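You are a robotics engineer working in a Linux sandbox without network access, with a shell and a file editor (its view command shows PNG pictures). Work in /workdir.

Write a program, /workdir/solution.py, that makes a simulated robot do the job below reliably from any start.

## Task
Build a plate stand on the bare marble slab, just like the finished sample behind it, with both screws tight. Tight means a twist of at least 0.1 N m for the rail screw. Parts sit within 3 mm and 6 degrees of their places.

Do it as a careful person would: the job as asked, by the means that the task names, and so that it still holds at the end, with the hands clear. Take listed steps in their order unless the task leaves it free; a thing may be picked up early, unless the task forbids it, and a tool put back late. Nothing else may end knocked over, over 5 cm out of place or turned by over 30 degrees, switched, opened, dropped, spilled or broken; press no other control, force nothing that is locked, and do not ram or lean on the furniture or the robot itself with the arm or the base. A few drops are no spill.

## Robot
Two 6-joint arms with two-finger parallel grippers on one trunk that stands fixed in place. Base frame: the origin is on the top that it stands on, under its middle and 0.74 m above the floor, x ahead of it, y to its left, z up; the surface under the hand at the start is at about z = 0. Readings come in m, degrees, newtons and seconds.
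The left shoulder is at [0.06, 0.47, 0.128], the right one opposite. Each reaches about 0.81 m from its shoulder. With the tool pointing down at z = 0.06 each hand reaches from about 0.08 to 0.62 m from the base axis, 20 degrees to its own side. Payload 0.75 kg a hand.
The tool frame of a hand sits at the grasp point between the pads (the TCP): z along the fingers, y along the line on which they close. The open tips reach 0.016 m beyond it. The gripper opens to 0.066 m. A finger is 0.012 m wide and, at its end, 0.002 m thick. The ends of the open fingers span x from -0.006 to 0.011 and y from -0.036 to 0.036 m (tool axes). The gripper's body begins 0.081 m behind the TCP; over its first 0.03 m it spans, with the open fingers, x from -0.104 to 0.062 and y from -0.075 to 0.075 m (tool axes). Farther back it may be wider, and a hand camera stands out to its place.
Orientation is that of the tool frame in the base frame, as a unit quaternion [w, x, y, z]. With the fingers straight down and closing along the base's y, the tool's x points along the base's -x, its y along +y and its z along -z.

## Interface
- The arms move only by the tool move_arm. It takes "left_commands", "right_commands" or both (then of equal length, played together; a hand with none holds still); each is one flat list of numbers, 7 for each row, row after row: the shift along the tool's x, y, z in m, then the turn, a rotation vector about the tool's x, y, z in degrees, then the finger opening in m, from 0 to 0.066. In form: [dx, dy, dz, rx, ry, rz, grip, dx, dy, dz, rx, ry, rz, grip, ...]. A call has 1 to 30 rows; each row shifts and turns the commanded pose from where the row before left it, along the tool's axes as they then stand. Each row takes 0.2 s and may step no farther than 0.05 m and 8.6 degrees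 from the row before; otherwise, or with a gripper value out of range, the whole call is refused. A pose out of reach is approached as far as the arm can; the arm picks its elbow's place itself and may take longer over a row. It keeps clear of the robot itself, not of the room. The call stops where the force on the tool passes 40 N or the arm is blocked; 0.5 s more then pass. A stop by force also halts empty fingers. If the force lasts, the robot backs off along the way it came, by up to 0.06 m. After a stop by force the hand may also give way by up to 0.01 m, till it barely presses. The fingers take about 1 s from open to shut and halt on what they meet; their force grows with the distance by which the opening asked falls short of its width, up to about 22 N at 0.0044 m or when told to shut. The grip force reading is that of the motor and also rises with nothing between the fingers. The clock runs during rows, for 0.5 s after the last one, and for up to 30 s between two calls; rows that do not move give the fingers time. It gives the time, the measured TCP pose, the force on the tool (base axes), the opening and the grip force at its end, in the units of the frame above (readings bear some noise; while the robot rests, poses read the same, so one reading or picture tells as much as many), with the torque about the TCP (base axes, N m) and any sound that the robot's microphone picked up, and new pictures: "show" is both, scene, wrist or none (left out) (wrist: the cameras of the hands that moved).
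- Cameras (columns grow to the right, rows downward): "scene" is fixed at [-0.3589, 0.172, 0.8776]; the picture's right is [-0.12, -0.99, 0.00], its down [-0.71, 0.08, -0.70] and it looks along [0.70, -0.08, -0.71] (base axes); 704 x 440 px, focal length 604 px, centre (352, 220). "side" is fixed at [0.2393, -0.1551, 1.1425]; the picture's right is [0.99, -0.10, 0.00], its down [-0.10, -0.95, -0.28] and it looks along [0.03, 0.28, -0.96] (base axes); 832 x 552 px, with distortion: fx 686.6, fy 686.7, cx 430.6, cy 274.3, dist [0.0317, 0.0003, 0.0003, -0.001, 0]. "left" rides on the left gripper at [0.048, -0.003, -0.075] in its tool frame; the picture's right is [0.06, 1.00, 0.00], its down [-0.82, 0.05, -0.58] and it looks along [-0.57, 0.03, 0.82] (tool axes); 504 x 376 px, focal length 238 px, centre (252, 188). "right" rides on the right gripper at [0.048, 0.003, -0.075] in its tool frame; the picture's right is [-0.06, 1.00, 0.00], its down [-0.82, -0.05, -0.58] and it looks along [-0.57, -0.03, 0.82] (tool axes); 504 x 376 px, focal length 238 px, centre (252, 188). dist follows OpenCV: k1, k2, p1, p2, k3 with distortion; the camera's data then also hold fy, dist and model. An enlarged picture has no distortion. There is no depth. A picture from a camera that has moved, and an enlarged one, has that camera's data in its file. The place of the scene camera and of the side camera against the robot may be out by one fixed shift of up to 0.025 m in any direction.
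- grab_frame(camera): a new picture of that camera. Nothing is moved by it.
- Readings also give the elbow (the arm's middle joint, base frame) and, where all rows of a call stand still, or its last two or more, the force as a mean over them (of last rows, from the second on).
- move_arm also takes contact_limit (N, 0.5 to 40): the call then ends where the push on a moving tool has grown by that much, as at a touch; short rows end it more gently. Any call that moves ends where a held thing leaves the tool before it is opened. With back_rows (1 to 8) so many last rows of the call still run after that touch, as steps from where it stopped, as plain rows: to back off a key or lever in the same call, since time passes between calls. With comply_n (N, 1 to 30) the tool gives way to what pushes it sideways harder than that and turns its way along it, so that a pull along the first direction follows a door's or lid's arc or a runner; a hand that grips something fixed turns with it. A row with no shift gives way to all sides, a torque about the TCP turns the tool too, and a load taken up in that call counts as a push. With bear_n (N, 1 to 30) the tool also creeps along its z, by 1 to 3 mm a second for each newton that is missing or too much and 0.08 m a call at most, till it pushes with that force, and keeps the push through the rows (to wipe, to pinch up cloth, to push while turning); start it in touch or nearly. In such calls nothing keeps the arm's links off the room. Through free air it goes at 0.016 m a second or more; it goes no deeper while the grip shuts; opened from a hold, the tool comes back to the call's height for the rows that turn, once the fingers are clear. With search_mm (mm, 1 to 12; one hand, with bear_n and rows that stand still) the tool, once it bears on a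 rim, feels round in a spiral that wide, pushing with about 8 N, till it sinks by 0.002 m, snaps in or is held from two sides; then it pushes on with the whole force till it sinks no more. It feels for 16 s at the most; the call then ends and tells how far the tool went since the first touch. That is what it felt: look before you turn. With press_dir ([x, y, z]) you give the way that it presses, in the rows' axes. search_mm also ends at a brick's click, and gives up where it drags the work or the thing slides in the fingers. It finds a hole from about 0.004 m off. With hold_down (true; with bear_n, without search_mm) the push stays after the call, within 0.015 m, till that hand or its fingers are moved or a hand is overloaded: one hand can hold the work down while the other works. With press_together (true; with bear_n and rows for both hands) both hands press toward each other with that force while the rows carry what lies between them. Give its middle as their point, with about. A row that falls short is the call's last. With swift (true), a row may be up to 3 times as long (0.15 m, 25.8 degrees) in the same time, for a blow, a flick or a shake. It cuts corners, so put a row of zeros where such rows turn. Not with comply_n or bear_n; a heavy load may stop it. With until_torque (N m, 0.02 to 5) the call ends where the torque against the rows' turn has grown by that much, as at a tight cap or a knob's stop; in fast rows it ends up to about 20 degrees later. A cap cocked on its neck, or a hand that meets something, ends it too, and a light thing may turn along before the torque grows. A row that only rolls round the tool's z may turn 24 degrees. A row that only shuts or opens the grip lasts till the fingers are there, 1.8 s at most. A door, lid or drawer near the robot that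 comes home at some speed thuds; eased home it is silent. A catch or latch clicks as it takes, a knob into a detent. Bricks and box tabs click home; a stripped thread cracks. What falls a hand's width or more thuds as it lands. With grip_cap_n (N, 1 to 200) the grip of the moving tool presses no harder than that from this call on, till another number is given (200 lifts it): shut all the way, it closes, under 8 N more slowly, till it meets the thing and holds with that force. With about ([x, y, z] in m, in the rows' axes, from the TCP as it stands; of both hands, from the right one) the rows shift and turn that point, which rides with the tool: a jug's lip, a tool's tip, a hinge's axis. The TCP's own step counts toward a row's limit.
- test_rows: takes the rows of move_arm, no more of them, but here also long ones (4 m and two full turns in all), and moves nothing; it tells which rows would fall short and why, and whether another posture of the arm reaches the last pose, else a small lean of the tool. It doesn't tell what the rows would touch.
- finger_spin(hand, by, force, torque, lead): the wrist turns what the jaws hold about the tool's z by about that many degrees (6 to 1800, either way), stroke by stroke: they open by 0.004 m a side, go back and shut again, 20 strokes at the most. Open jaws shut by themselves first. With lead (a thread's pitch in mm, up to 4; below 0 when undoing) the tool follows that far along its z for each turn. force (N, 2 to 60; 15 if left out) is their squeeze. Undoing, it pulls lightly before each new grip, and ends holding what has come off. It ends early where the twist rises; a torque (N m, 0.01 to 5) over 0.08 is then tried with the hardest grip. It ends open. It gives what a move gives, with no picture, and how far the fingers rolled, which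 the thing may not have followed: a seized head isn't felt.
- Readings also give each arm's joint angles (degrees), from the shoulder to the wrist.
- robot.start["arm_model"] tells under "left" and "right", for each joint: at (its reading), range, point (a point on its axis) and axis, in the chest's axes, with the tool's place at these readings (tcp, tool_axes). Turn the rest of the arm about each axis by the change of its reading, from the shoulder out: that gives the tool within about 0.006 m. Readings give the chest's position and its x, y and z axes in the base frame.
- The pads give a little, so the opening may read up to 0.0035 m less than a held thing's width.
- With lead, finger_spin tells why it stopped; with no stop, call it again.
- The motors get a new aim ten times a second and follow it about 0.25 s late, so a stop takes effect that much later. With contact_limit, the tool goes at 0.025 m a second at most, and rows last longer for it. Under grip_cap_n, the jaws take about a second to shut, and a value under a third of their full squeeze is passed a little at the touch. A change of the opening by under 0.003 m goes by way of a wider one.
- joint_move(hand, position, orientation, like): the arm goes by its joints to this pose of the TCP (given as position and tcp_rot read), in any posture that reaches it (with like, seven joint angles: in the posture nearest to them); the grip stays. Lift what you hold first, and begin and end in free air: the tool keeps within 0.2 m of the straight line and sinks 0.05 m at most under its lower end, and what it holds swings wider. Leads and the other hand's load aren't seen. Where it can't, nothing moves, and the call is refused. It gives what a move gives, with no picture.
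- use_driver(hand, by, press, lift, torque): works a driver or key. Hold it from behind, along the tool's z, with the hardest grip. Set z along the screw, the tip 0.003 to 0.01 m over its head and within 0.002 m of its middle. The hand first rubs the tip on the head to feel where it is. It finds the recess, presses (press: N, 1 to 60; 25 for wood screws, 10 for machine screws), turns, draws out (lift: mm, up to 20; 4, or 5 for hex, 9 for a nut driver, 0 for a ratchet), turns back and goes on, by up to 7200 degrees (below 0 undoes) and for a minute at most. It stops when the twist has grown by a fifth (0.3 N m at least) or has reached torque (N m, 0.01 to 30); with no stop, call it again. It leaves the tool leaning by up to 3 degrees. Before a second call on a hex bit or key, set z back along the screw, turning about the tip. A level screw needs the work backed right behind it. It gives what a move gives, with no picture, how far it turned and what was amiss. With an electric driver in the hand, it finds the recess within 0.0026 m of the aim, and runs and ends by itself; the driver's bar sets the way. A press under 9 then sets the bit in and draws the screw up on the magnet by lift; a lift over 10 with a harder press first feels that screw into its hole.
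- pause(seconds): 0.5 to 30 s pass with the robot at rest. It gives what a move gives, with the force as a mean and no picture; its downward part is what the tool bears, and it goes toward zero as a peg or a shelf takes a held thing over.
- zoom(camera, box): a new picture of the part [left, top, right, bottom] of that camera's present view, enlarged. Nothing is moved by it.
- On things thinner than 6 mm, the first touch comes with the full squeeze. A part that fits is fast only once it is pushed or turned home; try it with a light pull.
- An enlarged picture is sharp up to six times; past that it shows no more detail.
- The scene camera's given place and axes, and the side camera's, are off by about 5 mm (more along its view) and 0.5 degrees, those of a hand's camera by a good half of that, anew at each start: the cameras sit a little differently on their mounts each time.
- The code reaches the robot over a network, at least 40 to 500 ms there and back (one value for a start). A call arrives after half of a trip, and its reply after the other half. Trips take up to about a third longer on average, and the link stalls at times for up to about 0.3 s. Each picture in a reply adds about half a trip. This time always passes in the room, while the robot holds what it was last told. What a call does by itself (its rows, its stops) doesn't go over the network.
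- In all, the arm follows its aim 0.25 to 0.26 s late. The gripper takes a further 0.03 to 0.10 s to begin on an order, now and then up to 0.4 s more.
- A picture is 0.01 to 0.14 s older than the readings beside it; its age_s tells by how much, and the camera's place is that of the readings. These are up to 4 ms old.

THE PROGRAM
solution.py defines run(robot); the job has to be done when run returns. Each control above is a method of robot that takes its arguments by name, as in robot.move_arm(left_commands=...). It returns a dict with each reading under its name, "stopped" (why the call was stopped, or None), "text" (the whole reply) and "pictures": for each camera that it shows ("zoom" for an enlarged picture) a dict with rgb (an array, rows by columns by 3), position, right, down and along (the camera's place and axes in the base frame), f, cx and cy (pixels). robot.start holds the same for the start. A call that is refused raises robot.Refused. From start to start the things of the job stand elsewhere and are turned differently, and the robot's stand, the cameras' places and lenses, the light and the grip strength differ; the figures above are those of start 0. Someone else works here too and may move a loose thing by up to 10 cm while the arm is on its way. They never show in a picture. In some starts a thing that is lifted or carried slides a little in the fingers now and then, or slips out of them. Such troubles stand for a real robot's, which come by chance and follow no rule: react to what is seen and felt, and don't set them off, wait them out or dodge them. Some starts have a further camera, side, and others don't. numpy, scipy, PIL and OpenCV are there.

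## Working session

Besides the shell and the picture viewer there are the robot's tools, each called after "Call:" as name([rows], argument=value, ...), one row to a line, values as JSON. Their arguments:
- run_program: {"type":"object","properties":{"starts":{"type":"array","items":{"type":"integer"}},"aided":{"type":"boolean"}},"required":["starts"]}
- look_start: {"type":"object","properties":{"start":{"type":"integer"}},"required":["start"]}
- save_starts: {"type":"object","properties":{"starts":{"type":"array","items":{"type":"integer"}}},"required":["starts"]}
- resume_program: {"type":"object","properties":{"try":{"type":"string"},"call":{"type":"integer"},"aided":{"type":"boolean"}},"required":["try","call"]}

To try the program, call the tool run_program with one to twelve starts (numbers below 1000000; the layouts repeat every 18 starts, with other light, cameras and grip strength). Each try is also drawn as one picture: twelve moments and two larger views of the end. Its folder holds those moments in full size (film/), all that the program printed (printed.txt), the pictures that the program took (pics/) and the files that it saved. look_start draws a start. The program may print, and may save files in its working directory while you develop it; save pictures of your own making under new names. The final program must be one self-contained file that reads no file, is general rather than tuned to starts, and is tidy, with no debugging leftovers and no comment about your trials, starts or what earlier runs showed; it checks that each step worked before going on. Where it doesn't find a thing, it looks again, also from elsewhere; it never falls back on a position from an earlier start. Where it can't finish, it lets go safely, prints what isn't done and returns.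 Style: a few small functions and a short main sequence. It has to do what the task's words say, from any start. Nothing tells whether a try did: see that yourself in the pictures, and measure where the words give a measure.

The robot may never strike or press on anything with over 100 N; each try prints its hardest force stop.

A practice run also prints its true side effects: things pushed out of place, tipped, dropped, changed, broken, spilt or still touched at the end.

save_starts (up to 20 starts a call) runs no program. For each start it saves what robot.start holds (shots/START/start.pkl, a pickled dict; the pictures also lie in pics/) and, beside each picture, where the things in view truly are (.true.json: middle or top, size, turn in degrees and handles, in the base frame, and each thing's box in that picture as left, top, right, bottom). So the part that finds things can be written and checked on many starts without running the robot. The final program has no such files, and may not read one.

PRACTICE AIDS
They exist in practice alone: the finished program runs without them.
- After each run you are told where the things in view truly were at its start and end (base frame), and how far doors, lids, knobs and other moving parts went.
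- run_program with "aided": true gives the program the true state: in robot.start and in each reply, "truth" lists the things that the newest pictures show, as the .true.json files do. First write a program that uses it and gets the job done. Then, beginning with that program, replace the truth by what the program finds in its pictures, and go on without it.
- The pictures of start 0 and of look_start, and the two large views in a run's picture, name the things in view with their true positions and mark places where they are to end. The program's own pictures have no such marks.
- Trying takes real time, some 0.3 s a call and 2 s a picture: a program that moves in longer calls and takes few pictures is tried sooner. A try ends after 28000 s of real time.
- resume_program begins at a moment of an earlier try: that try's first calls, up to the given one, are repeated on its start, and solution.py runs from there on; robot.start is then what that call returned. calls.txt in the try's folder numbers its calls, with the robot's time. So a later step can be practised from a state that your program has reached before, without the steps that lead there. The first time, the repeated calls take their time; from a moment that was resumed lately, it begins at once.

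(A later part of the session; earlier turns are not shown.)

```bash
cd /workdir; for s in 23 43 30 29 31; do echo "--- $s"; grep -B5 -A7 TROUBLE runs/053_start$s/trace.txt | grep -v test_rows | cut -c1-170; done; grep SLAB runs/053*/trace.txt | cut -c10-190; cat runs/053*/trace.txt | grep 'lower True' | awk '{print int($4+0.5)}' | sort -n | uniq -c | tr '\n' ';'
```

```text
--- 23
218      to [-0.  0. 11.] at [-0.5  0.3 10.8] F [0.3, -1.1, 2.3] op 9.7
219      to [-0.  0.  5.] at [ 0.1 -0.2  5.3] F [-0.4, -0.7, 3.0] op 9.7
220      to [-0.  0. -1.] at [-0.7 -0.1 -0.1] F [0.4, -1.0, 7.1] op 9.7
220    lower True -0.1
225    refit rail #0 192 0.88 [ 0.1 -0.2  0.3 -0.  -0.  -0. ]
225 TROUBLE in sight : the screw is not seen on the rail
229 === mount screw 4
230    grip [0] spin 0 q [ 54.1  18.7  97.9  -0.2  63.2 -35.9]
234    refit slab #0 153 0.86 [-0.1  0.2  0.5  0.  -0.1  0. ]
239    holding op 9.7 21.0
242    refit rail #0 129 0.90 [-1.3  0.1  0.2  0.   0.   0.2]
243    ! zoom 2.51 times; it has an f, cx and cy of its own F None
243    in hand True #0 40 0.89 [-0.   0.2 -0.1  0.4 -0.1  0. ] [ 4.8 -0.  40.3] true [308. 134.] z[60. 92.] tilt 0 yaw 67.0
--- 43
85    refit slab #0 165 0.86 [ 0.  -0.4  0.3  0.   0.   0. ]
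85    sight rail 208 0.88 [-0.1  0.2  0.1  0.   0.3 -0.1] true [392.  30.] z[18. 38.] tilt 0 yaw 90.0
85 === mount rail 2
86    grip [0] spin 0 q [ 20.   14.1 114.3  14.7  47.2 -73.3]
89    refit rail #0 149 0.89 [-0.1  0.9  0.6 -0.  -0.   0.1]
91 TROUBLE in refit : the rail is not where it was
95 === mount rail 2
104 survey rail [490.1 322.   25.5]
105    grip [0] spin 0 q [ 15.4  23.8  98.4  11.8  50.4 -56.1]
108    refit rail #0 145 0.87 [-0.6 -0.   0.3 -0.  -0.   0.1]
110    refit rail #0 149 0.90 [ 0.1 -0.2  0.6 -0.   0.   0.1]
115    holding op 21.4 29.2
118    refit slab #0 57 0.88 [ 0.3 -0.2  0.2 -0.   0.   0. ]
--
692    lower True 1.4
696    refit rail #0 46 0.85 [-0.   0.1  0.2 -0.  -0.   0. ]
696    sight peg 62 0.90 [ 0.7 -1.5 -0.2 -0.4 -0.3  0. ] true [392.  -8.] z[ 23. 128.] tilt 0 yaw 105.0
696 === mount peg 7
697    grip [1] spin 15 q [ 18.5 -12.4 130.4  12.5  56.2 -65.3]
699 TROUBLE in refit : the block is not where it was
703 === mount peg 7
714 survey block [283.9 351.9  -0.3]
715    grip [1] spin 15 q [ 18.9 -13.6 131.7  12.1  55.8 -62.6]
717    refit block #0 184 0.59 [-0.  -0.1  0.4  0.  -0.   0. ]
717    sight peg 46 0.67 [23.9 -0.2  5.6  0.1  0.1 -0. ] true [304. 354.] z[  6. 111.] tilt 0 yaw 90.0
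722    holding op 8.8 28.5
726    refit rail #0 35 0.81 [-0.1  0.   0.1  0.  -0.   0. ]
--- 30
767    lower True 0.8
771    refit rail #0 33 0.85 [-0.2 -0.2 -0.1  0.  -0.   0.1]
771    sight peg 55 0.80 [ 0.2 -0.2  0.8 -0.7 -0.6 -0. ] true [392. -45.] z[ 23. 128.] tilt 0 yaw 130.0
771 === mount peg 6
772    grip [1] spin 15 q [ 19.8 -16.9 134.5  10.4  54.2 -50.8]
775 TROUBLE in refit : the block is not where it was
779 === mount peg 6
789 survey block [277.2 315.7  11.6]
790    grip [1] spin 15 q [ 20.4 -17.7 135.4  10.1  53.9 -48.4]
793    refit block #0 243 0.56 [ 0.4  0.2  0.6 -0.  -0.1 -0. ]
793    sight peg 37 0.54 [24.1 35.9  5.3  0.3  0.  -0. ] true [300. 359.] z[  6. 111.] tilt 0 yaw 102.0
798    holding op 8.7 33.4
802    refit rail #0 34 0.83 [ 0.  -0.3  0.2 -0.  -0.   0. ]
--- 29
704    grip [1] spin 45 q [ 32.4 -43.5 160.    4.6  52.3 -21.5]
708    refit block #0 170 0.78 [-1.1  1.1  0.4  0.1 -0.2  0.4]
708    sight peg 30 0.70 [-23.9  36.    5.7   0.2   0.    0. ] true [171. 388.] z[ 6. 71.] tilt 0 yaw 84.0
711    ! move_arm left hand out of reach, approached as far as the arm can: row 2 (row 2: the arm would meet the robot's body; short by 0.006 m and 0.0 degrees) F [0.5, -
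711 TROUBLE in follow : a pose is out of reach
715 === mount peg 11
--- 31
106    refit slab #0 155 0.82 [-0.   0.1  0.2  0.  -0.   0.1]
106    sight rail 208 0.88 [-0.5  0.2  0.  -0.   0.3  0.1] true [292.  30.] z[18. 38.] tilt 0 yaw -90.0
106 === mount rail 2
107    grip [0] spin 0 q [ 38.8  -9.8 145.8  12.5  35.  -46.5]
110    refit rail #0 151 0.90 [ 0.   1.   0.2 -0.  -0.  -0.1]
112 TROUBLE in refit : the rail is not where it was
116 === mount rail 2
127 survey rail [313.3 280.2  13.8]
128    grip [0] spin 0 q [ 32.1   2.3 131.4  13.5  38.4 -54. ]
131    refit rail #0 151 0.89 [-0.3  0.7  0.4 -0.   0.   0. ]
133    refit rail #0 143 0.86 [-0.2 -0.   0.7 -0.   0.  -0.1]
138    holding op 21.4 32.9
141    refit slab #0 61 0.85 [ 0.4  0.1  0.2  0.  -0.  -0. ]
start20/trace.txt:987 SLAB 183 0.69 [ 0.2 -0.  -0.9 -0.2 -0.3 -0. ] 110 0.35 [  32.6 -453.8  -28.4    2.3    9.1    1.1]
start20/trace.txt:989 SLAB 133 0.41 [ 258.9 -461.7    3.8   -1.4    1.3   -1.2] 176 0.64 [-0.   0.6  0.  -0.1 -0.1 -0. ]
start20/trace.txt:991 SLAB 167 0.73 [ 0.   0.1 -0.1 -0.1 -0.5 -0. ] 56 0.41 [ 40.2 133.9  27.3  -0.1   0.7  -1.1]
start23/trace.txt:762 SLAB 182 0.69 [0.3 0.1 0.  0.1 0.2 0. ] 103 0.42 [  -1.2 -131.9  -14.5   -1.8   -1.5   -0.3]
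start23/trace.txt:764 SLAB 162 0.63 [ 0.1 -0.   0.1 -0.1 -0.3 -0. ] 91 0.28 [ 275.1 -400.3    3.2    8.4    1.8   37.7]
start23/trace.txt:766 SLAB 154 0.69 [ 0.5  0.2  0.1 -0.  -0.3  0.1] 71 0.42 [  -0.2 -120.8   -1.6   -1.7   -0.7    0.5]
start24/trace.txt:837 SLAB 161 0.61 [ 0.2 -0.7 -0.2 -0.1 -0.1  0.1] 79 0.31 [  -1.2 -129.2  -12.4   -1.4   -0.3   -0.3]
start24/trace.txt:839 SLAB 124 0.38 [ 263.7 -475.3   -4.3   -1.5    1.3   -1.8] 144 0.55 [-0.4 -0.2 -0.5 -0.1 -0.3 -0.1]
start24/trace.txt:841 SLAB 143 0.63 [-0.5 -0.2 -0.2  0.  -0.4  0.1] 31 0.17 [  -6.6 -136.7  -12.7   -3.4   -1.9   17.7]
start26/trace.txt:772 SLAB 174 0.63 [-0.  -0.4  0.2 -0.  -0.  -0. ] 95 0.29 [  33.8 -452.2  -30.2    0.3    2.9    0.9]
start26/trace.txt:774 SLAB 132 0.57 [-0.1 -0.   0.7  0.1 -0.1  0. ] 32 0.10 [ 227.5 -412.8   11.4    1.     6.7  -37.6]
start26/trace.txt:776 SLAB 143 0.62 [ 0.1 -0.2  0.9  0.1 -0.4  0.1] 80 0.35 [  -2.4 -121.1   -6.6   -3.2   -1.     1.4]
start27/trace.txt:920 SLAB 192 0.70 [-0.1 -0.2 -0.1 -0.2  0.1 -0. ] 99 0.31 [  27.7 -459.8  -17.6   -6.3   -2.6    0.9]
start27/trace.txt:922 SLAB 126 0.39 [ 261.5 -466.3    4.4   -1.7    0.9   -1.6] 141 0.66 [ 0.1  0.4  0.1 -0.   0.2  0. ]
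start27/trace.txt:924 SLAB 168 0.61 [ 0.3 -0.3 -0.2 -0.1 -0.1  0. ] 86 0.27 [  19.  -499.8  -15.1    5.2   -7.    -3.6]
start29/trace.txt:838 SLAB 181 0.66 [ 0.2 -0.1 -0.6 -0.  -0.1  0.1] 112 0.35 [  32.5 -444.9  -33.8   -0.9    6.5    0.7]
start29/trace.txt:840 SLAB 149 0.61 [ 0.2  0.1 -0.2 -0.   0.1  0. ] 137 0.42 [ 265.4 -473.2   -2.6   -1.5    1.    -1.6]
start29/trace.txt:842 SLAB 152 0.63 [ 0.2 -0.6 -0.4 -0.1 -0.3  0.1] 47 0.27 [  14.3 -117.     7.8   -0.2   -0.5    9. ]
start30/trace.txt:1033 SLAB 170 0.63 [-0.  -0.2 -0.1 -0.  -0.2  0.2] 90 0.33 [  -2.  -133.2  -12.4   -2.9    1.2    0. ]
start30/trace.txt:1035 SLAB 148 0.59 [ 0.1 -0.1 -0.2  0.  -0.3  0.1] 122 0.38 [ 255.  -457.6    7.1   -1.2    0.9   -1.5]
start30/trace.txt:1037 SLAB 133 0.57 [ 0.6 -0.4 -0.  -0.2 -0.5  0.2] 47 0.25 [   1.6 -155.2  -12.8   -0.6    0.7   11.4]
start31/trace.txt:779 SLAB 150 0.58 [-0.1 -0.6 -0.4 -0.2  0.5 -0. ] 47 0.15 [  39.5 -419.1    5.1   -1.5   -4.3   25.8]
start31/trace.txt:781 SLAB 122 0.38 [ 274.4 -463.7   -6.2    1.4   -0.4    1.2] 117 0.63 [ 0.2 -0.   0.2  0.   0.1  0.1]
start31/trace.txt:783 SLAB 135 0.57 [ 0.4  0.4  0.5  0.3 -0.2 -0.1] 49 0.45 [277.6  71.6  -3.4  -3.3  -1.4  -2.1]
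start32/trace.txt:1000 SLAB 174 0.66 [-0.1  0.  -0.4  0.   0.   0. ] 88 0.38 [  -2.6 -128.5  -14.    -2.6    0.7   -0.8]
start32/trace.txt:1002 SLAB 126 0.39 [ 263.6 -477.6   -3.7   -1.9    1.6   -2.3] 179 0.65 [ 0.1 -0.1  0.3 -0.1  0.1  0.1]
start32/trace.txt:1004 SLAB 158 0.72 [ 0.4  0.3 -0.6  0.1  0.   0.1] 40 0.23 [ -13.5 -118.3  -25.4    3.9   -0.9   12.9]
start33/trace.txt:774 SLAB 179 0.66 [ 0.6 -0.3 -0.3 -0.1 -0.1  0. ] 111 0.41 [  -1.4 -131.   -13.1   -1.7   -2.3   -0.7]
start33/trace.txt:776 SLAB 136 0.42 [ 253.6 -452.8    9.9   -0.8   -0.    -0.9] 147 0.61 [ 0.5 -0.1 -0.1 -0.2  0.1  0.1]
start33/trace.txt:778 SLAB 165 0.70 [-0.   0.1 -0.6 -0.  -0.3 -0. ] 45 0.25 [  11.7 -127.5   -0.8   -0.7   -0.7    9.7]
start43/trace.txt:908 SLAB 164 0.61 [ 0.5 -0.4 -0.1  0.1  0.  -0.1] 95 0.36 [  -1.9 -125.5   -8.9   -0.4    1.4   -0.9]
start43/trace.txt:910 SLAB 149 0.62 [ 0.6 -0.2 -0.5 -0.  -0.3  0. ] 80 0.36 [  -0.1 -113.6    1.5    0.4    0.5    0.2]
start43/trace.txt:912 SLAB 144 0.61 [ 0.1  0.1  0.3  0.1 -0.  -0. ] 76 0.35 [  -7.1 -151.   -21.2   -1.4   -2.7    0.3]
     95 0;     63 1;      6 2;      2 3;      1 7;      1 8;      1 9;      1 17;
```

Call:
save_starts(starts=[100,101,102,103,104,105,106,107,108,109,110,111,112,113,114,115,116,117,121,139])

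```text
shots/100: start.pkl, pics/000_scene.true.json, pics/000_right.true.json, pics/000_left.true.json, pics/000_side.true.json
shots/101: start.pkl, pics/000_scene.true.json, pics/000_right.true.json, pics/000_left.true.json, pics/000_side.true.json
shots/102: start.pkl, pics/000_scene.true.json, pics/000_right.true.json, pics/000_left.true.json, pics/000_side.true.json
shots/103: start.pkl, pics/000_scene.true.json, pics/000_right.true.json, pics/000_left.true.json, pics/000_side.true.json
shots/104: start.pkl, pics/000_scene.true.json, pics/000_right.true.json, pics/000_left.true.json, pics/000_side.true.json
shots/105: start.pkl, pics/000_scene.true.json, pics/000_right.true.json, pics/000_left.true.json, pics/000_side.true.json
shots/106: start.pkl, pics/000_scene.true.json, pics/000_right.true.json, pics/000_left.true.json, pics/000_side.true.json
shots/107: start.pkl, pics/000_scene.true.json, pics/000_right.true.json, pics/000_left.true.json, pics/000_side.true.json
shots/108: start.pkl, pics/000_scene.true.json, pics/000_right.true.json, pics/000_left.true.json, pics/000_side.true.json
shots/109: start.pkl, pics/000_scene.true.json, pics/000_right.true.json, pics/000_left.true.json, pics/000_side.true.json
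shots/110: start.pkl, pics/000_scene.true.json, pics/000_right.true.json, pics/000_left.true.json, pics/000_side.true.json
shots/111: start.pkl, pics/000_scene.true.json, pics/000_right.true.json, pics/000_left.true.json, pics/000_side.true.json
shots/112: start.pkl, pics/000_scene.true.json, pics/000_right.true.json, pics/000_left.true.json, pics/000_side.true.json
shots/113: start.pkl, pics/000_scene.true.json, pics/000_right.true.json, pics/000_left.true.json, pics/000_side.true.json
shots/114: start.pkl, pics/000_scene.true.json, pics/000_right.true.json, pics/000_left.true.json, pics/000_side.true.json
shots/115: start.pkl, pics/000_scene.true.json, pics/000_right.true.json, pics/000_left.true.json, pics/000_side.true.json
shots/116: start.pkl, pics/000_scene.true.json, pics/000_right.true.json, pics/000_left.true.json, pics/000_side.true.json
shots/117: start.pkl, pics/000_scene.true.json, pics/000_right.true.json, pics/000_left.true.json, pics/000_side.true.json
start 121: the simulator could not run this start; take another
start 139: the simulator could not run this start; take another
```

```bash
cd /workdir; ls; wc -l src/*; cat src/a_base.py src/b_vision.py
```

```text
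__pycache__
old
pics
runs
shots
solution.py
src
start0
tmp
  291 src/a_base.py
  242 src/b_vision.py
  195 src/c_things.py
  108 src/d_motion.py
  124 src/e_survey.py
  193 src/f_parts.py
  225 src/g_driver.py
   71 src/h_job.py
 1449 total
"""Builds the plate stand with the left arm, guided by that hand's camera."""
from contextlib import suppress
from copy import copy
from itertools import product
from types import SimpleNamespace

import cv2
import numpy as np
from numpy.linalg import inv, norm
from scipy.ndimage import map_coordinates
from scipy.optimize import least_squares
from scipy.spatial import cKDTree
from scipy.spatial.transform import Rotation

# Sizes in m. Poses are 4 x 4 matrices; the frame of a part lies in the middle of its underside.
OPEN, PAD, TIP = 0.066, 0.004, 0.016
SLAB = np.array([0.15, 0.31, 0.018])
RAIL = np.array([0.022, 0.23, 0.02])
RAIL_X, RAIL_Y, RAIL_END = (-0.042, 0.042), 0.03, 0.104
PEG_HOLES = np.arange(-2, 3) * 0.038
RING_Y = -0.1213


class Trouble(Exception):
    """A step did not work."""


# ---------------------------------------------------------------- geometry

def pose(position=(0, 0, 0), rotation=np.eye(3)):
    matrix = np.eye(4)
    matrix[:3, :3], matrix[:3, 3] = rotation, position
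    return matrix


def shift(x=0.0, y=0.0, z=0.0):
    return pose((x, y, z))


def turn(axis, angle):
    """A rotation by an angle in radians about axis 0, 1 or 2."""
    i, j = (axis + 1) % 3, (axis + 2) % 3
    matrix = np.eye(4)
    matrix[i, i] = matrix[j, j] = np.cos(angle)
    matrix[j, i], matrix[i, j] = np.sin(angle), -np.sin(angle)
    return matrix


def from_vector(vector):
    return pose(vector[:3], Rotation.from_rotvec(vector[3:]).as_matrix())


def to_vector(matrix):
    return np.r_[matrix[:3, 3], Rotation.from_matrix(matrix[:3, :3]).as_rotvec()]


def apply(matrix, points):
    return np.asarray(points) @ matrix[:3, :3].T + matrix[:3, 3]


def heading(matrix):
    return np.arctan2(matrix[1, 0], matrix[0, 0])


def on_table(x, y, yaw):
    return shift(x, y) @ turn(2, yaw)


def tool_pose(position, yaw, pitch=0.0, roll=0.0):
    """Fingers down, facing yaw, their tips swung that way by pitch (degrees)."""
    yaw, pitch, roll = np.radians([yaw, pitch, roll])
    return pose(position) @ turn(2, yaw) @ turn(1, -pitch) @ turn(0, roll) @ turn(1, np.pi)


# ---------------------------------------------------------------- arm

SHOULDER = np.array([0.06, 0.47, 0.1279])
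UPPER_ARM, FOREARM, HAND = np.array([0.05955, 0, 0.3]), 0.3, 0.1998
JOINT_LOW = np.radians([-170, -98, 22, -170, 12, -168])
JOINT_HIGH = np.radians([170, 66, 172, 170, 121, 168])


def link_frames(q):
    base = pose(SHOULDER) @ turn(2, -q[0])
    upper = base @ turn(1, q[1])
    elbow = upper @ pose(UPPER_ARM) @ turn(1, q[2] - np.pi / 2)
    forearm = elbow @ shift(FOREARM) @ turn(0, -q[3])
    wrist = forearm @ turn(1, q[4])
    tool = wrist @ turn(0, -q[5]) @ shift(HAND) @ turn(1, np.pi / 2)
    return base, upper, elbow, forearm, wrist, tool


def forward(q):
    return link_frames(q)[-1]


def joint_axes(q):
    frames = link_frames(q)
    axes = [sign * f[:3, k] for f, k, sign in zip(frames, (2, 1, 1, 0, 1, 2), (-1, 1, 1, -1, 1, -1))]
    return np.array(axes), np.array([f[:3, 3] for f in frames])


def inverse(tool):
    """The joint angles for a tool pose, or None where it is out of reach."""
    x, y, z = tool[:3, 3] - HAND * tool[:3, 2] - SHOULDER
    span, upper = norm([x, y, z]), norm(UPPER_ARM)
    if not 0.05 < span < upper + FOREARM:
        return None
    crank = np.arctan2(UPPER_ARM[0], UPPER_ARM[2])
    q0 = -np.arctan2(y, x)
    q1 = np.arctan2(np.hypot(x, y), z) - np.arccos((upper**2 + span**2 - FOREARM**2) / (2 * upper * span)) - crank
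    q2 = crank + np.pi - np.arccos((upper**2 + FOREARM**2 - span**2) / (2 * upper * FOREARM))
    w = turn(1, np.pi / 2 - q1 - q2) @ turn(2, q0) @ tool @ turn(1, -np.pi / 2)
    q = np.array([q0, q1, q2, -np.arctan2(w[1, 0], -w[2, 0]), np.arccos(w[0, 0]), -np.arctan2(w[0, 1], w[0, 2])])
    return q if np.all((JOINT_LOW < q) & (q < JOINT_HIGH)) else None


def joint_lag(q, push=0.0):
    """How far each joint hangs behind its aim under gravity and a downward push, and how far more friction holds it."""
    axes, points = joint_axes(q)
    loads = ((7.84, (points[1] + points[2]) / 2, 1), (7.84, (points[2] + points[3]) / 2, 2),
             (8.82, 0.55 * points[3] + 0.45 * points[5], 5), (-push, points[5], 5))
    torque = sum((np.cross(at - points, [0, 0, -weight]) * axes).sum(1) * (np.arange(6) <= last)
                 for weight, at, last in loads)
    sag = -np.radians([0, 0.145, 0.14, 0.5, 0.5, 0]) * torque
    return sag, np.radians([0.2, 0.17 + 0.085 * abs(torque[1]), 0.5, 0.2, 0.3, 0.18])


def read_tool(reply, hand="left"):
    w, x, y, z = reply[hand + "_tcp_rot"]
    return pose(reply[hand + "_position"], Rotation.from_quat([x, y, z, w]).as_matrix())


def read_joints(reply):
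    """The joint angles, sharpened by the finer reading of the tool's pose."""
    q = np.radians(np.delete(reply["left_joint angles"], 2))
    axes, points = joint_axes(q)
    read, reckoned = read_tool(reply), forward(q)
    slopes = np.vstack([np.cross(axes, points[5] - points).T, axes.T, np.eye(6)])
    error = np.r_[read[:3, 3] - reckoned[:3, 3], to_vector(read @ inv(reckoned))[3:], np.zeros(6)]
    weight = 1 / np.repeat([1e-4, 7e-4, 5e-4, 5e-4], 3)
    return q + np.linalg.lstsq(slopes * weight[:, None], error * weight, rcond=None)[0]


def row(start, end, grip):
    step = to_vector(inv(start) @ end)
    return [*map(float, step[:3]), *map(float, np.degrees(step[3:])), float(grip)]


class Arm:
    """The left arm. Its poses are true ones: the readings, corrected by the calibrated joint offsets."""

    def __init__(self, robot):
        self.robot, self.stand, self.offsets, self.grip = robot, np.eye(4), np.zeros(6), OPEN
        self.trim = np.zeros((2, 6))
        self.take(robot.start)
        picture = robot.start["pictures"]["left"]
        axes = Rotation.from_matrix(np.array([picture[k] for k in ("right", "down", "along")]).T)
        self.mount = inv(forward(self.q)) @ pose(picture["position"], axes.as_matrix())
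        self.anchor()

    def take(self, reply):
        self.reply, self.q, self.opening = reply, read_joints(reply), reply["left_opening"]

    def tool_at(self, q):
        return self.stand @ forward(q + self.offsets)

    @property
    def pose(self):
        return self.tool_at(self.q)

    @property
    def roll(self):
        return np.degrees(self.q[5])

    def joints(self, tool):
        q = inverse(inv(self.stand) @ tool)
        if q is None:
            raise Trouble("a pose is out of reach")
        return q - self.offsets

    def rows(self, aims):
        chain = [forward(q) for q in [self.aim, *aims]]
        return [value for a, b in zip(chain, chain[1:]) for value in row(a, b, self.grip)]

    def play(self, aims, **options):
        """Sends the motors through a list of joint aims."""
        for batch in (aims[first:first + 30] for first in range(0, len(aims), 30)):
            self.take(self.robot.move_arm(left_commands=self.rows(batch), **options))
            self.aim = batch[-1]
            if self.reply["stopped"] or "out of reach" in self.reply["text"]:
                self.aim, self.anchored = self.q + joint_lag(self.q)[0], False
                raise Trouble(self.reply["stopped"] or "a pose is out of reach")

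    def anchor(self):
        """Tells the motors an absolute aim, here in free air, so that later rows start from a known pose."""
        self.aim, self.anchored = self.q + joint_lag(self.q)[0], True
        tool = forward(self.aim)
        x, y, z, w = map(float, Rotation.from_matrix(tool[:3, :3]).as_quat())
        self.take(self.robot.joint_move(hand="left", position=tool[:3, 3].tolist(), orientation=[w, x, y, z],
                                        like=self.reply["left_joint angles"]))

    def follow(self, tools, pace=1.0, free=True, push=0.0, **options):
        """Moves through tool poses, making up for sag and friction; what is left over in free air is learned."""
        aims, before, way = [self.aim], self.q, 0
        for q in map(self.joints, tools):
            sag, friction = joint_lag(q, push)
            way = np.clip(way + (q - before) / np.radians(0.1), -1, 1)
            blend = np.array([1 - way, 1 + way]) / 2
            aims.append(q + sag + friction * way + (blend * self.trim).sum(0))
            before = q
        self.play(timed(aims, pace), **options)
        if free and self.anchored:
            self.trim += 0.25 * blend * np.clip(q - self.q, -0.01, 0.01)

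    def move(self, tool, pace=1.0, free=True, push=0.0):
        self.follow(straight(self.pose, tool), pace, free, push)

    def sweep(self, start, end):
        """Poses on the way from one to another, with the joints turning evenly."""
        start, end = self.joints(start), self.joints(end)
        return [self.tool_at(q) for q in np.linspace(start, end, int(np.degrees(abs(end - start).max()) / 3) + 3)]

    def can_reach(self, tools):
        """Whether the robot's own body lets the hand go to the first pose and on through the others."""
        with suppress(Trouble):
            way = self.sweep(self.pose, tools[0])
            aims = [self.joints(tool) for tool in way[1::len(way) // 12 + 1] + list(tools)]
            return "every row is in reach" in self.robot.test_rows(left_commands=self.rows(aims))["text"]
        return False

    def miss(self, tool, point):
        return apply(self.pose, point) - apply(tool, point)

    def hover(self, tool, point):
        """Comes down to a pose, and does so again till a point in the hand is well in line."""
        for count in range(6):
            if count:
                self.move(shift(z=0.008) @ tool, 0.5)
            self.move(tool, 0.3)
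            if norm(self.miss(tool, point)[:2]) < 0.0007 + 0.0001 * count:
                return

    def fingers(self, grip):
        self.grip = grip
        self.play([self.aim] * 2)

    def look(self):
        self.play([self.aim], show="wrist")
        return View(self, self.reply["pictures"]["left"])

    def zoom(self, view, point):
        """A close-up of the part of a view round a point."""
        half = np.array([100, 75])
        middle = np.clip(view.pixels(apply(inv(view.camera), point)), half, view.bright.shape[::-1] - half)
        box = [int(side) for side in np.r_[middle - half, middle + half]]
        return View(self, self.robot.zoom(camera="left", box=box)["pictures"]["zoom"])


def straight(start, end):
    """Poses along the straight line from one pose to another."""
    step = to_vector(inv(start) @ end)
    count = int(max(norm(step[:3]) / 0.02, norm(step[3:]) / 0.1)) + 1
    return [start @ from_vector(step * k / count) for k in range(1, count + 1)]


def timed(aims, pace):
    """Resamples a joint path into rows that start and end gently."""
    tools = [forward(q) for q in aims]
    steps = np.array([to_vector(inv(a) @ b) for a, b in zip(tools, tools[1:])])
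    cost = np.maximum(norm(steps[:, :3], axis=1) / 0.042, norm(steps[:, 3:], axis=1) / np.radians(7.2)) / pace
    along = np.r_[0, np.cumsum(cost + 1e-6)]
    count = int(along[-1]) + 3
    speed = np.minimum(np.minimum(np.arange(1, count + 1), np.arange(count, 0, -1)), 3)
    while along[-1] * speed.max() > speed.sum():
        speed = np.insert(speed, len(speed) // 2, 3)
    marks = np.cumsum(speed) / speed.sum() * along[-1]
    return list(np.array([np.interp(marks, along, joint) for joint in np.array(aims).T]).T)


def park_right_arm(robot):
    """Takes the right hand to its own side. An arm that is overstretched and won't fold is raised there instead."""
    reply = robot.start
    for position, orientation, like in (([0.33, -0.45, 0.26], [0, 0, 1, 0], [0, 0, 0, 90, 0, 90, 0]),
                                        ([0.434, -0.47, 0.545], [0.3827, 0, 0.9239, 0], [0, 15, 0, 4, 0, 116, 0])):
        if reply["right_position"][1] > -0.35:
            reply = robot.joint_move(hand="right", position=position, orientation=orientation, like=like)
    if reply["right_position"][1] > -0.35:
        raise Trouble("the right hand is in the way")


# ---------------------------------------------------------------- pictures

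# How what lies outside an edge differs from the inside: in brightness, in red over blue, in strength of colour.
LIGHT, WARM, VIVID = np.eye(3)
DARK, COLD, OTHER = -LIGHT, -WARM, np.zeros(3)
AREA, CELL = (-0.08, -0.2, 0.7, 0.68), 0.002
FINGER_HULL = np.array([(x, y, z) for xs, ys, z in (((-0.002, 0.011), (-0.0005, 0.003), 0.016),
                                                   ((0.022,), (0.001, 0.09), -0.042),
                                                   ((-0.025,), (0.001, 0.09), -0.07)) for x in xs for y in ys])


class View:
    """A picture of the hand's camera: its brightness, warmth and colour, and what the fingers leave clear."""

    def __init__(self, arm, picture):
        self.arm, self.q, self.f = arm, arm.q, picture["f"]
        self.centre = np.array([picture["cx"], picture["cy"]]) - 0.5
        light = cv2.GaussianBlur((np.float32(picture["rgb"]) / 255) ** 2.2, (0, 0), 0.7)
        self.bright, self.warm = light.mean(2), light[..., 0] - light[..., 2]
        self.vivid = self.warm / (self.bright + 0.01)
        self.clear = cv2.erode(np.ones(self.bright.shape, np.uint8), np.ones((5, 5)), borderValue=0)
        finger = FINGER_HULL + [0, arm.opening / 2, 0]
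        self.clear = self.without(apply(arm.pose, finger * [1, side, 1]) for side in (-1, 1)).clear

    def without(self, bodies):
        """The same view, with all blanked out that these bodies of points may hide."""
        view, hidden = copy(self), np.zeros_like(self.clear)
        for points in (apply(inv(self.camera), body) for body in bodies):
            if (points[:, 2] > 0).any():
                cv2.fillConvexPoly(hidden, cv2.convexHull(np.int32(self.pixels(points))), 1)
        view.clear = self.clear & (1 - cv2.dilate(hidden, np.ones((5, 5))))
        return view

    @property
    def camera(self):
        return self.arm.tool_at(self.q) @ self.arm.mount

    def pixels(self, points):
        return points[..., :2] / np.maximum(points[..., 2:], 0.002) * self.f + self.centre


def edge(points, along, outward, outside):
    """Edge samples: place, direction, outward direction, and how the outside differs from the inside."""
    return np.hstack([np.broadcast_to(part, (len(points), np.shape(part)[-1]))
                      for part in (points, along, outward, outside)])


def line(start, end, outward, outside, step=0.004):
    way = np.subtract(end, start)
    count = max(2, int(norm(way) / step))
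    return edge(start + (np.arange(count)[:, None] + 0.5) / count * way, way / norm(way), outward, outside)


def circle(centre, radius, outside, count=16):
    angle = np.arange(count) * 2 * np.pi / count
    outward = np.c_[np.cos(angle), np.sin(angle), 0 * angle]
    return edge(centre + radius * outward, np.cross([0, 0, 1], outward), outward, outside)


def facing(edges, eye, sign=1):
    """The samples on the side toward the eye, or with sign -1 away from it."""
    sight = eye - edges[:, :3]
    return edges[sign * (sight * edges[:, 6:9]).sum(1) > 0]


def rectangle(size, z, outside):
    a, b = size[0] / 2, size[1] / 2
    return np.vstack([line((-a, s * b, z), (a, s * b, z), (0, s, 0), outside) for s in (-1, 1)]
                     + [line((s * a, -b, z), (s * a, b, z), (s, 0, 0), outside) for s in (-1, 1)])


def cylinder(eye, radius, low, high, outside, bevel=0.0, step=0.003):
    """The outline of an upright cylinder, as the eye sees it."""
    angle = np.arctan2(eye[1], eye[0]) + np.array([-1, 1]) * np.arccos(min(radius / norm(eye[:2]), 1))
    sides = [line(radius * n + (0, 0, low + bevel), radius * n + (0, 0, high - bevel), n, outside, step)
             for n in np.c_[np.cos(angle), np.sin(angle), [0, 0]]]
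    count = max(24, int(6 * radius / step))
    ends = [facing(circle((0, 0, z), radius - bevel / 4, outside, count), eye, sign * np.sign(eye[2] - z))
            for z, sign in ((low + 0.4 * bevel, 1), (high - 0.4 * bevel, -1))]
    return np.vstack(sides + ends)


def lathed(eye, profile, low, high, outside, step=0.002):
    """The outline, between two heights, of an upright body with a profile (heights, radii), as the eye sees it."""
    z = np.repeat(np.arange(low + step / 2, high, step), 2)
    radius, above_it, below_it = (np.interp(z + offset, *profile) for offset in (0, step / 2, -step / 2))
    slope = (above_it - below_it) / step
    cosine = (radius + slope * (eye[2] - z)) / norm(eye[:2])
    angle = np.arctan2(eye[1], eye[0]) + np.arccos(np.clip(cosine, -1, 1)) * (-1) ** np.arange(len(z))
    points = np.c_[radius * np.cos(angle), radius * np.sin(angle), z]
    outward = np.c_[np.cos(angle), np.sin(angle), -slope]
    along = np.cross(outward, eye - points)
    return edge(points, along / norm(along, axis=1, keepdims=True), outward, outside)[abs(cosine) < 1]


def unhidden(edges, eye, profile):
    """The samples that a lathed body doesn't hide itself."""
    rays = edges[:, None, :3] + np.linspace(0.01, 0.8, 60)[:, None] * (eye - edges[:, None, :3])
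    depth = np.interp(rays[..., 2], *profile, left=0, right=0) - norm(rays[..., :2], axis=2)
    return edges[depth.max(1) < 0.0002]


def moved(model, place):
    """An edge model that stands at a place in another frame."""
    def edges(eye):
        samples = model(apply(inv(place), eye))
        return edge(apply(place, samples[:, :3]), samples[:, 3:6] @ place[:3, :3].T,
                    samples[:, 6:9] @ place[:3, :3].T, samples[:, 9:])
    return edges


def above(model, place, z):
    """What is left of an edge model that stands at a place, above the level z there."""
    def edges(eye):
        samples = model(eye)
        return samples[apply(place, samples[:, :3])[:, 2] > z + 0.001]
    return edges


def find_edges(view, placed, edges, reach):
    """Looks for each edge sample across its direction, within reach pixels."""
    at = view.pixels(apply(placed, edges[:, :3]))
    along, outward = (view.pixels(apply(placed, edges[:, :3] + 1e-4 * edges[:, k:k + 3])) - at for k in (3, 6))
    normal = along[:, ::-1] * [1, -1] / (norm(along, axis=1, keepdims=True) + 1e-9)
    normal *= np.sign((normal * outward).sum(1, keepdims=True))
    offsets = np.arange(-reach - 1, reach + 1.01, 0.5)
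    probes = (at[:, None] + offsets[:, None] * normal[:, None]).transpose(2, 0, 1)[::-1]
    clear = map_coordinates(view.clear, probes, order=0) > 0
    levels = np.array([map_coordinates(channel, probes, order=1) for channel in (view.bright, view.warm, view.vivid)])
    levels[:2] /= levels[0].mean(1, keepdims=True) + 0.01
    steps = (levels[..., 2:] - levels[..., :-2]) * (clear[:, 2:] & clear[:, :-2])
    slope = np.where(edges[:, 9:].any(1, keepdims=True), (edges.T[9:, :, None] * steps).sum(0), norm(steps[:2], axis=0))
    best = np.argmax(slope[:, 1:-1] * np.exp(-0.5 * (offsets[2:-2] / reach) ** 2), axis=1) + 1
    before, peak, after = (slope[np.arange(len(best)), best + k] for k in (-1, 0, 1))
    visible = clear[:, len(offsets) // 2]
    found = visible & (peak > 0.06) & (peak >= np.maximum(before, after)) & (before * after != 0)
    offset = offsets[best + 1] + 0.25 * (before - after) / np.minimum(before - 2 * peak + after, -1e-9)
    return visible, found, at + offset[:, None] * normal, normal


class Fit:
    """The pose of an edge model in a view, fitted from a guess that is good to spread (m and radians)."""

    def __init__(self, view, model, guess, spread, reaches=(8, 5, 3, 2, 2)):
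        origin, prior = inv(view.camera) @ guess, np.diag(1 / np.square([*spread, 0.2]))
        self.view, self.placed, glare = view, origin, 0.0
        for reach in reaches:
            edges = model(inv(self.placed)[:3, 3])
            visible, found, seen, normal = find_edges(view, self.placed, edges, reach)
            points, side, seen, normal = edges[found, :3], np.sign(edges[found, 9:].sum(1)), seen[found], normal[found]
            for scale in np.maximum(reach / np.array([2, 4, 6]), 0.4):
                local = apply(self.placed, points)
                error = ((view.pixels(local) - seen) * normal).sum(1) + glare * side
                pull = np.c_[normal, -(normal * local[:, :2]).sum(1) / local[:, 2]] * view.f / local[:, 2:]
                pull = pull @ self.placed[:3, :3]
                slopes = np.c_[pull, np.cross(points, pull), side]
                weight = 0.5 / (scale * (1 + (error / scale) ** 2)) ** 2
                stiffness = slopes.T @ (slopes * weight[:, None]) + prior
                push = slopes.T @ (weight * error) + prior @ [*to_vector(inv(origin) @ self.placed), glare]
                step = -np.linalg.solve(stiffness, push)
                self.placed, glare = self.placed @ from_vector(step[:6]), glare + step[6]
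        self.doubt = inv(stiffness)[:6, :6]
        self.count, self.visible = (abs(error) < 1).sum(), visible.sum()
        self.share = self.count / max(self.visible, 1)

    @property
    def pose(self):
        return self.view.camera @ self.placed


def best_of(fits):
    """Which of some fits is the best; the first is the one expected, and has the benefit of the doubt."""
    return np.argmax([fit.count * fit.share * (1.15 if fit is fits[0] else 1) for fit in fits])


def plan(view, channel, z, area, cell, frame=np.eye(4)):
    """A picture redrawn as a map of the level z over area (x0, y0, x1, y1), and where that map is valid."""
    to_camera = inv(view.camera) @ frame @ np.array([[cell, 0, area[0]], [0, cell, area[1]], [0, 0, z], [0, 0, 1]])
    lens = np.array([[view.f, 0, view.centre[0]], [0, view.f, view.centre[1]], [0, 0, 1]])
    size = tuple(int(round((area[k + 2] - area[k]) / cell)) for k in (0, 1))
    drawn, valid = (cv2.warpPerspective(np.float32(layer), lens @ to_camera[:3], size,
                                        flags=cv2.INTER_LINEAR | cv2.WARP_INVERSE_MAP)
                    for layer in (channel, view.clear))
    return drawn, np.float32(valid > 0.99)


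def correlate(image, kernel):
    return cv2.filter2D(image, -1, np.float32(kernel), borderType=cv2.BORDER_CONSTANT)


def kernel_grid(radius, cell, yaw):
    """The coordinates, in the frame of a part turned by yaw, of the cells round it."""
    y, x = np.mgrid[-int(radius / cell):int(radius / cell) + 1, -int(radius / cell):int(radius / cell) + 1] * cell
    return x * np.cos(yaw) + y * np.sin(yaw), y * np.cos(yaw) - x * np.sin(yaw)


def patch_mean(drawn, valid, patch):
    """At each place of a map, its mean under a patch, and the share of the patch that is valid."""
    cover = correlate(valid, patch / patch.sum())
    return correlate(drawn * valid, patch / patch.sum()) / np.maximum(cover, 0.3), cover


def peaks(scores, yaws, area, cell, count, apart):
    """The best places in a stack of score maps, one map for each yaw: (score, pose)."""
    best, which, found = np.max(scores, 0), np.argmax(scores, 0), []
    for _ in range(count):
        j, i = np.unravel_index(np.argmax(best), best.shape)
        found.append((best[j, i], on_table(area[0] + i * cell, area[1] + j * cell, yaws[which[j, i]])))
        cv2.circle(best, (int(i), int(j)), int(apart / cell), -9, -1)
    return found


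def spot_map(views, z, radius, outside):
    """How much each place on the level z looks like a disc that differs so from what is round it."""
    x, y = kernel_grid(radius + 0.006, CELL, 0)
    distance, sector = np.hypot(x, y), np.round(np.arctan2(y, x) / (np.pi / 4)) % 4
    around = abs(distance - radius - 0.003) < 0.0025
    patches = [distance < radius - 0.0005] + [around & (sector == k) for k in range(4)]
    total, weights = 0, 0.05
    for view in views:
        channel = outside[0] * np.log(view.bright + 0.01) + outside[2] * view.vivid
        drawn, valid = plan(view, channel, z, AREA, CELL)
        means, seen = np.moveaxis([patch_mean(drawn, valid, patch) for patch in patches], 1, 0)
        weight = np.clip(2 * seen.min(0) - 0.8, 0, 1)
        contrast = 0.75 * means[1:].min(0) + 0.25 * means[1:].mean(0) - means[0]
        total, weights = total + weight * np.tanh(2 * contrast), weights + weight
    return np.float32(total / weights)


def spot(views, marks, yaws, count=6):
    """Likely poses of a thing that shows as discs: (x, y, z, radius, outside)."""
    marks = [(*mark[:4], tuple(mark[4])) for mark in marks]
    maps = {kind: spot_map(views, *kind) for kind in {mark[2:] for mark in marks}}
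    scores = []
    for yaw in yaws:
        steps = apply(turn(2, yaw), [(*mark[:2], 0) for mark in marks])[:, :2] / CELL
        layers = [cv2.warpAffine(maps[mark[2:]], np.c_[np.eye(2), -step], maps[mark[2:]].shape[::-1])
                  for mark, step in zip(marks, steps)]
        scores.append(np.mean(layers, 0) - 0.5 * np.std(layers, 0))
    return peaks(scores, yaws, AREA, CELL, count, 0.012)
```

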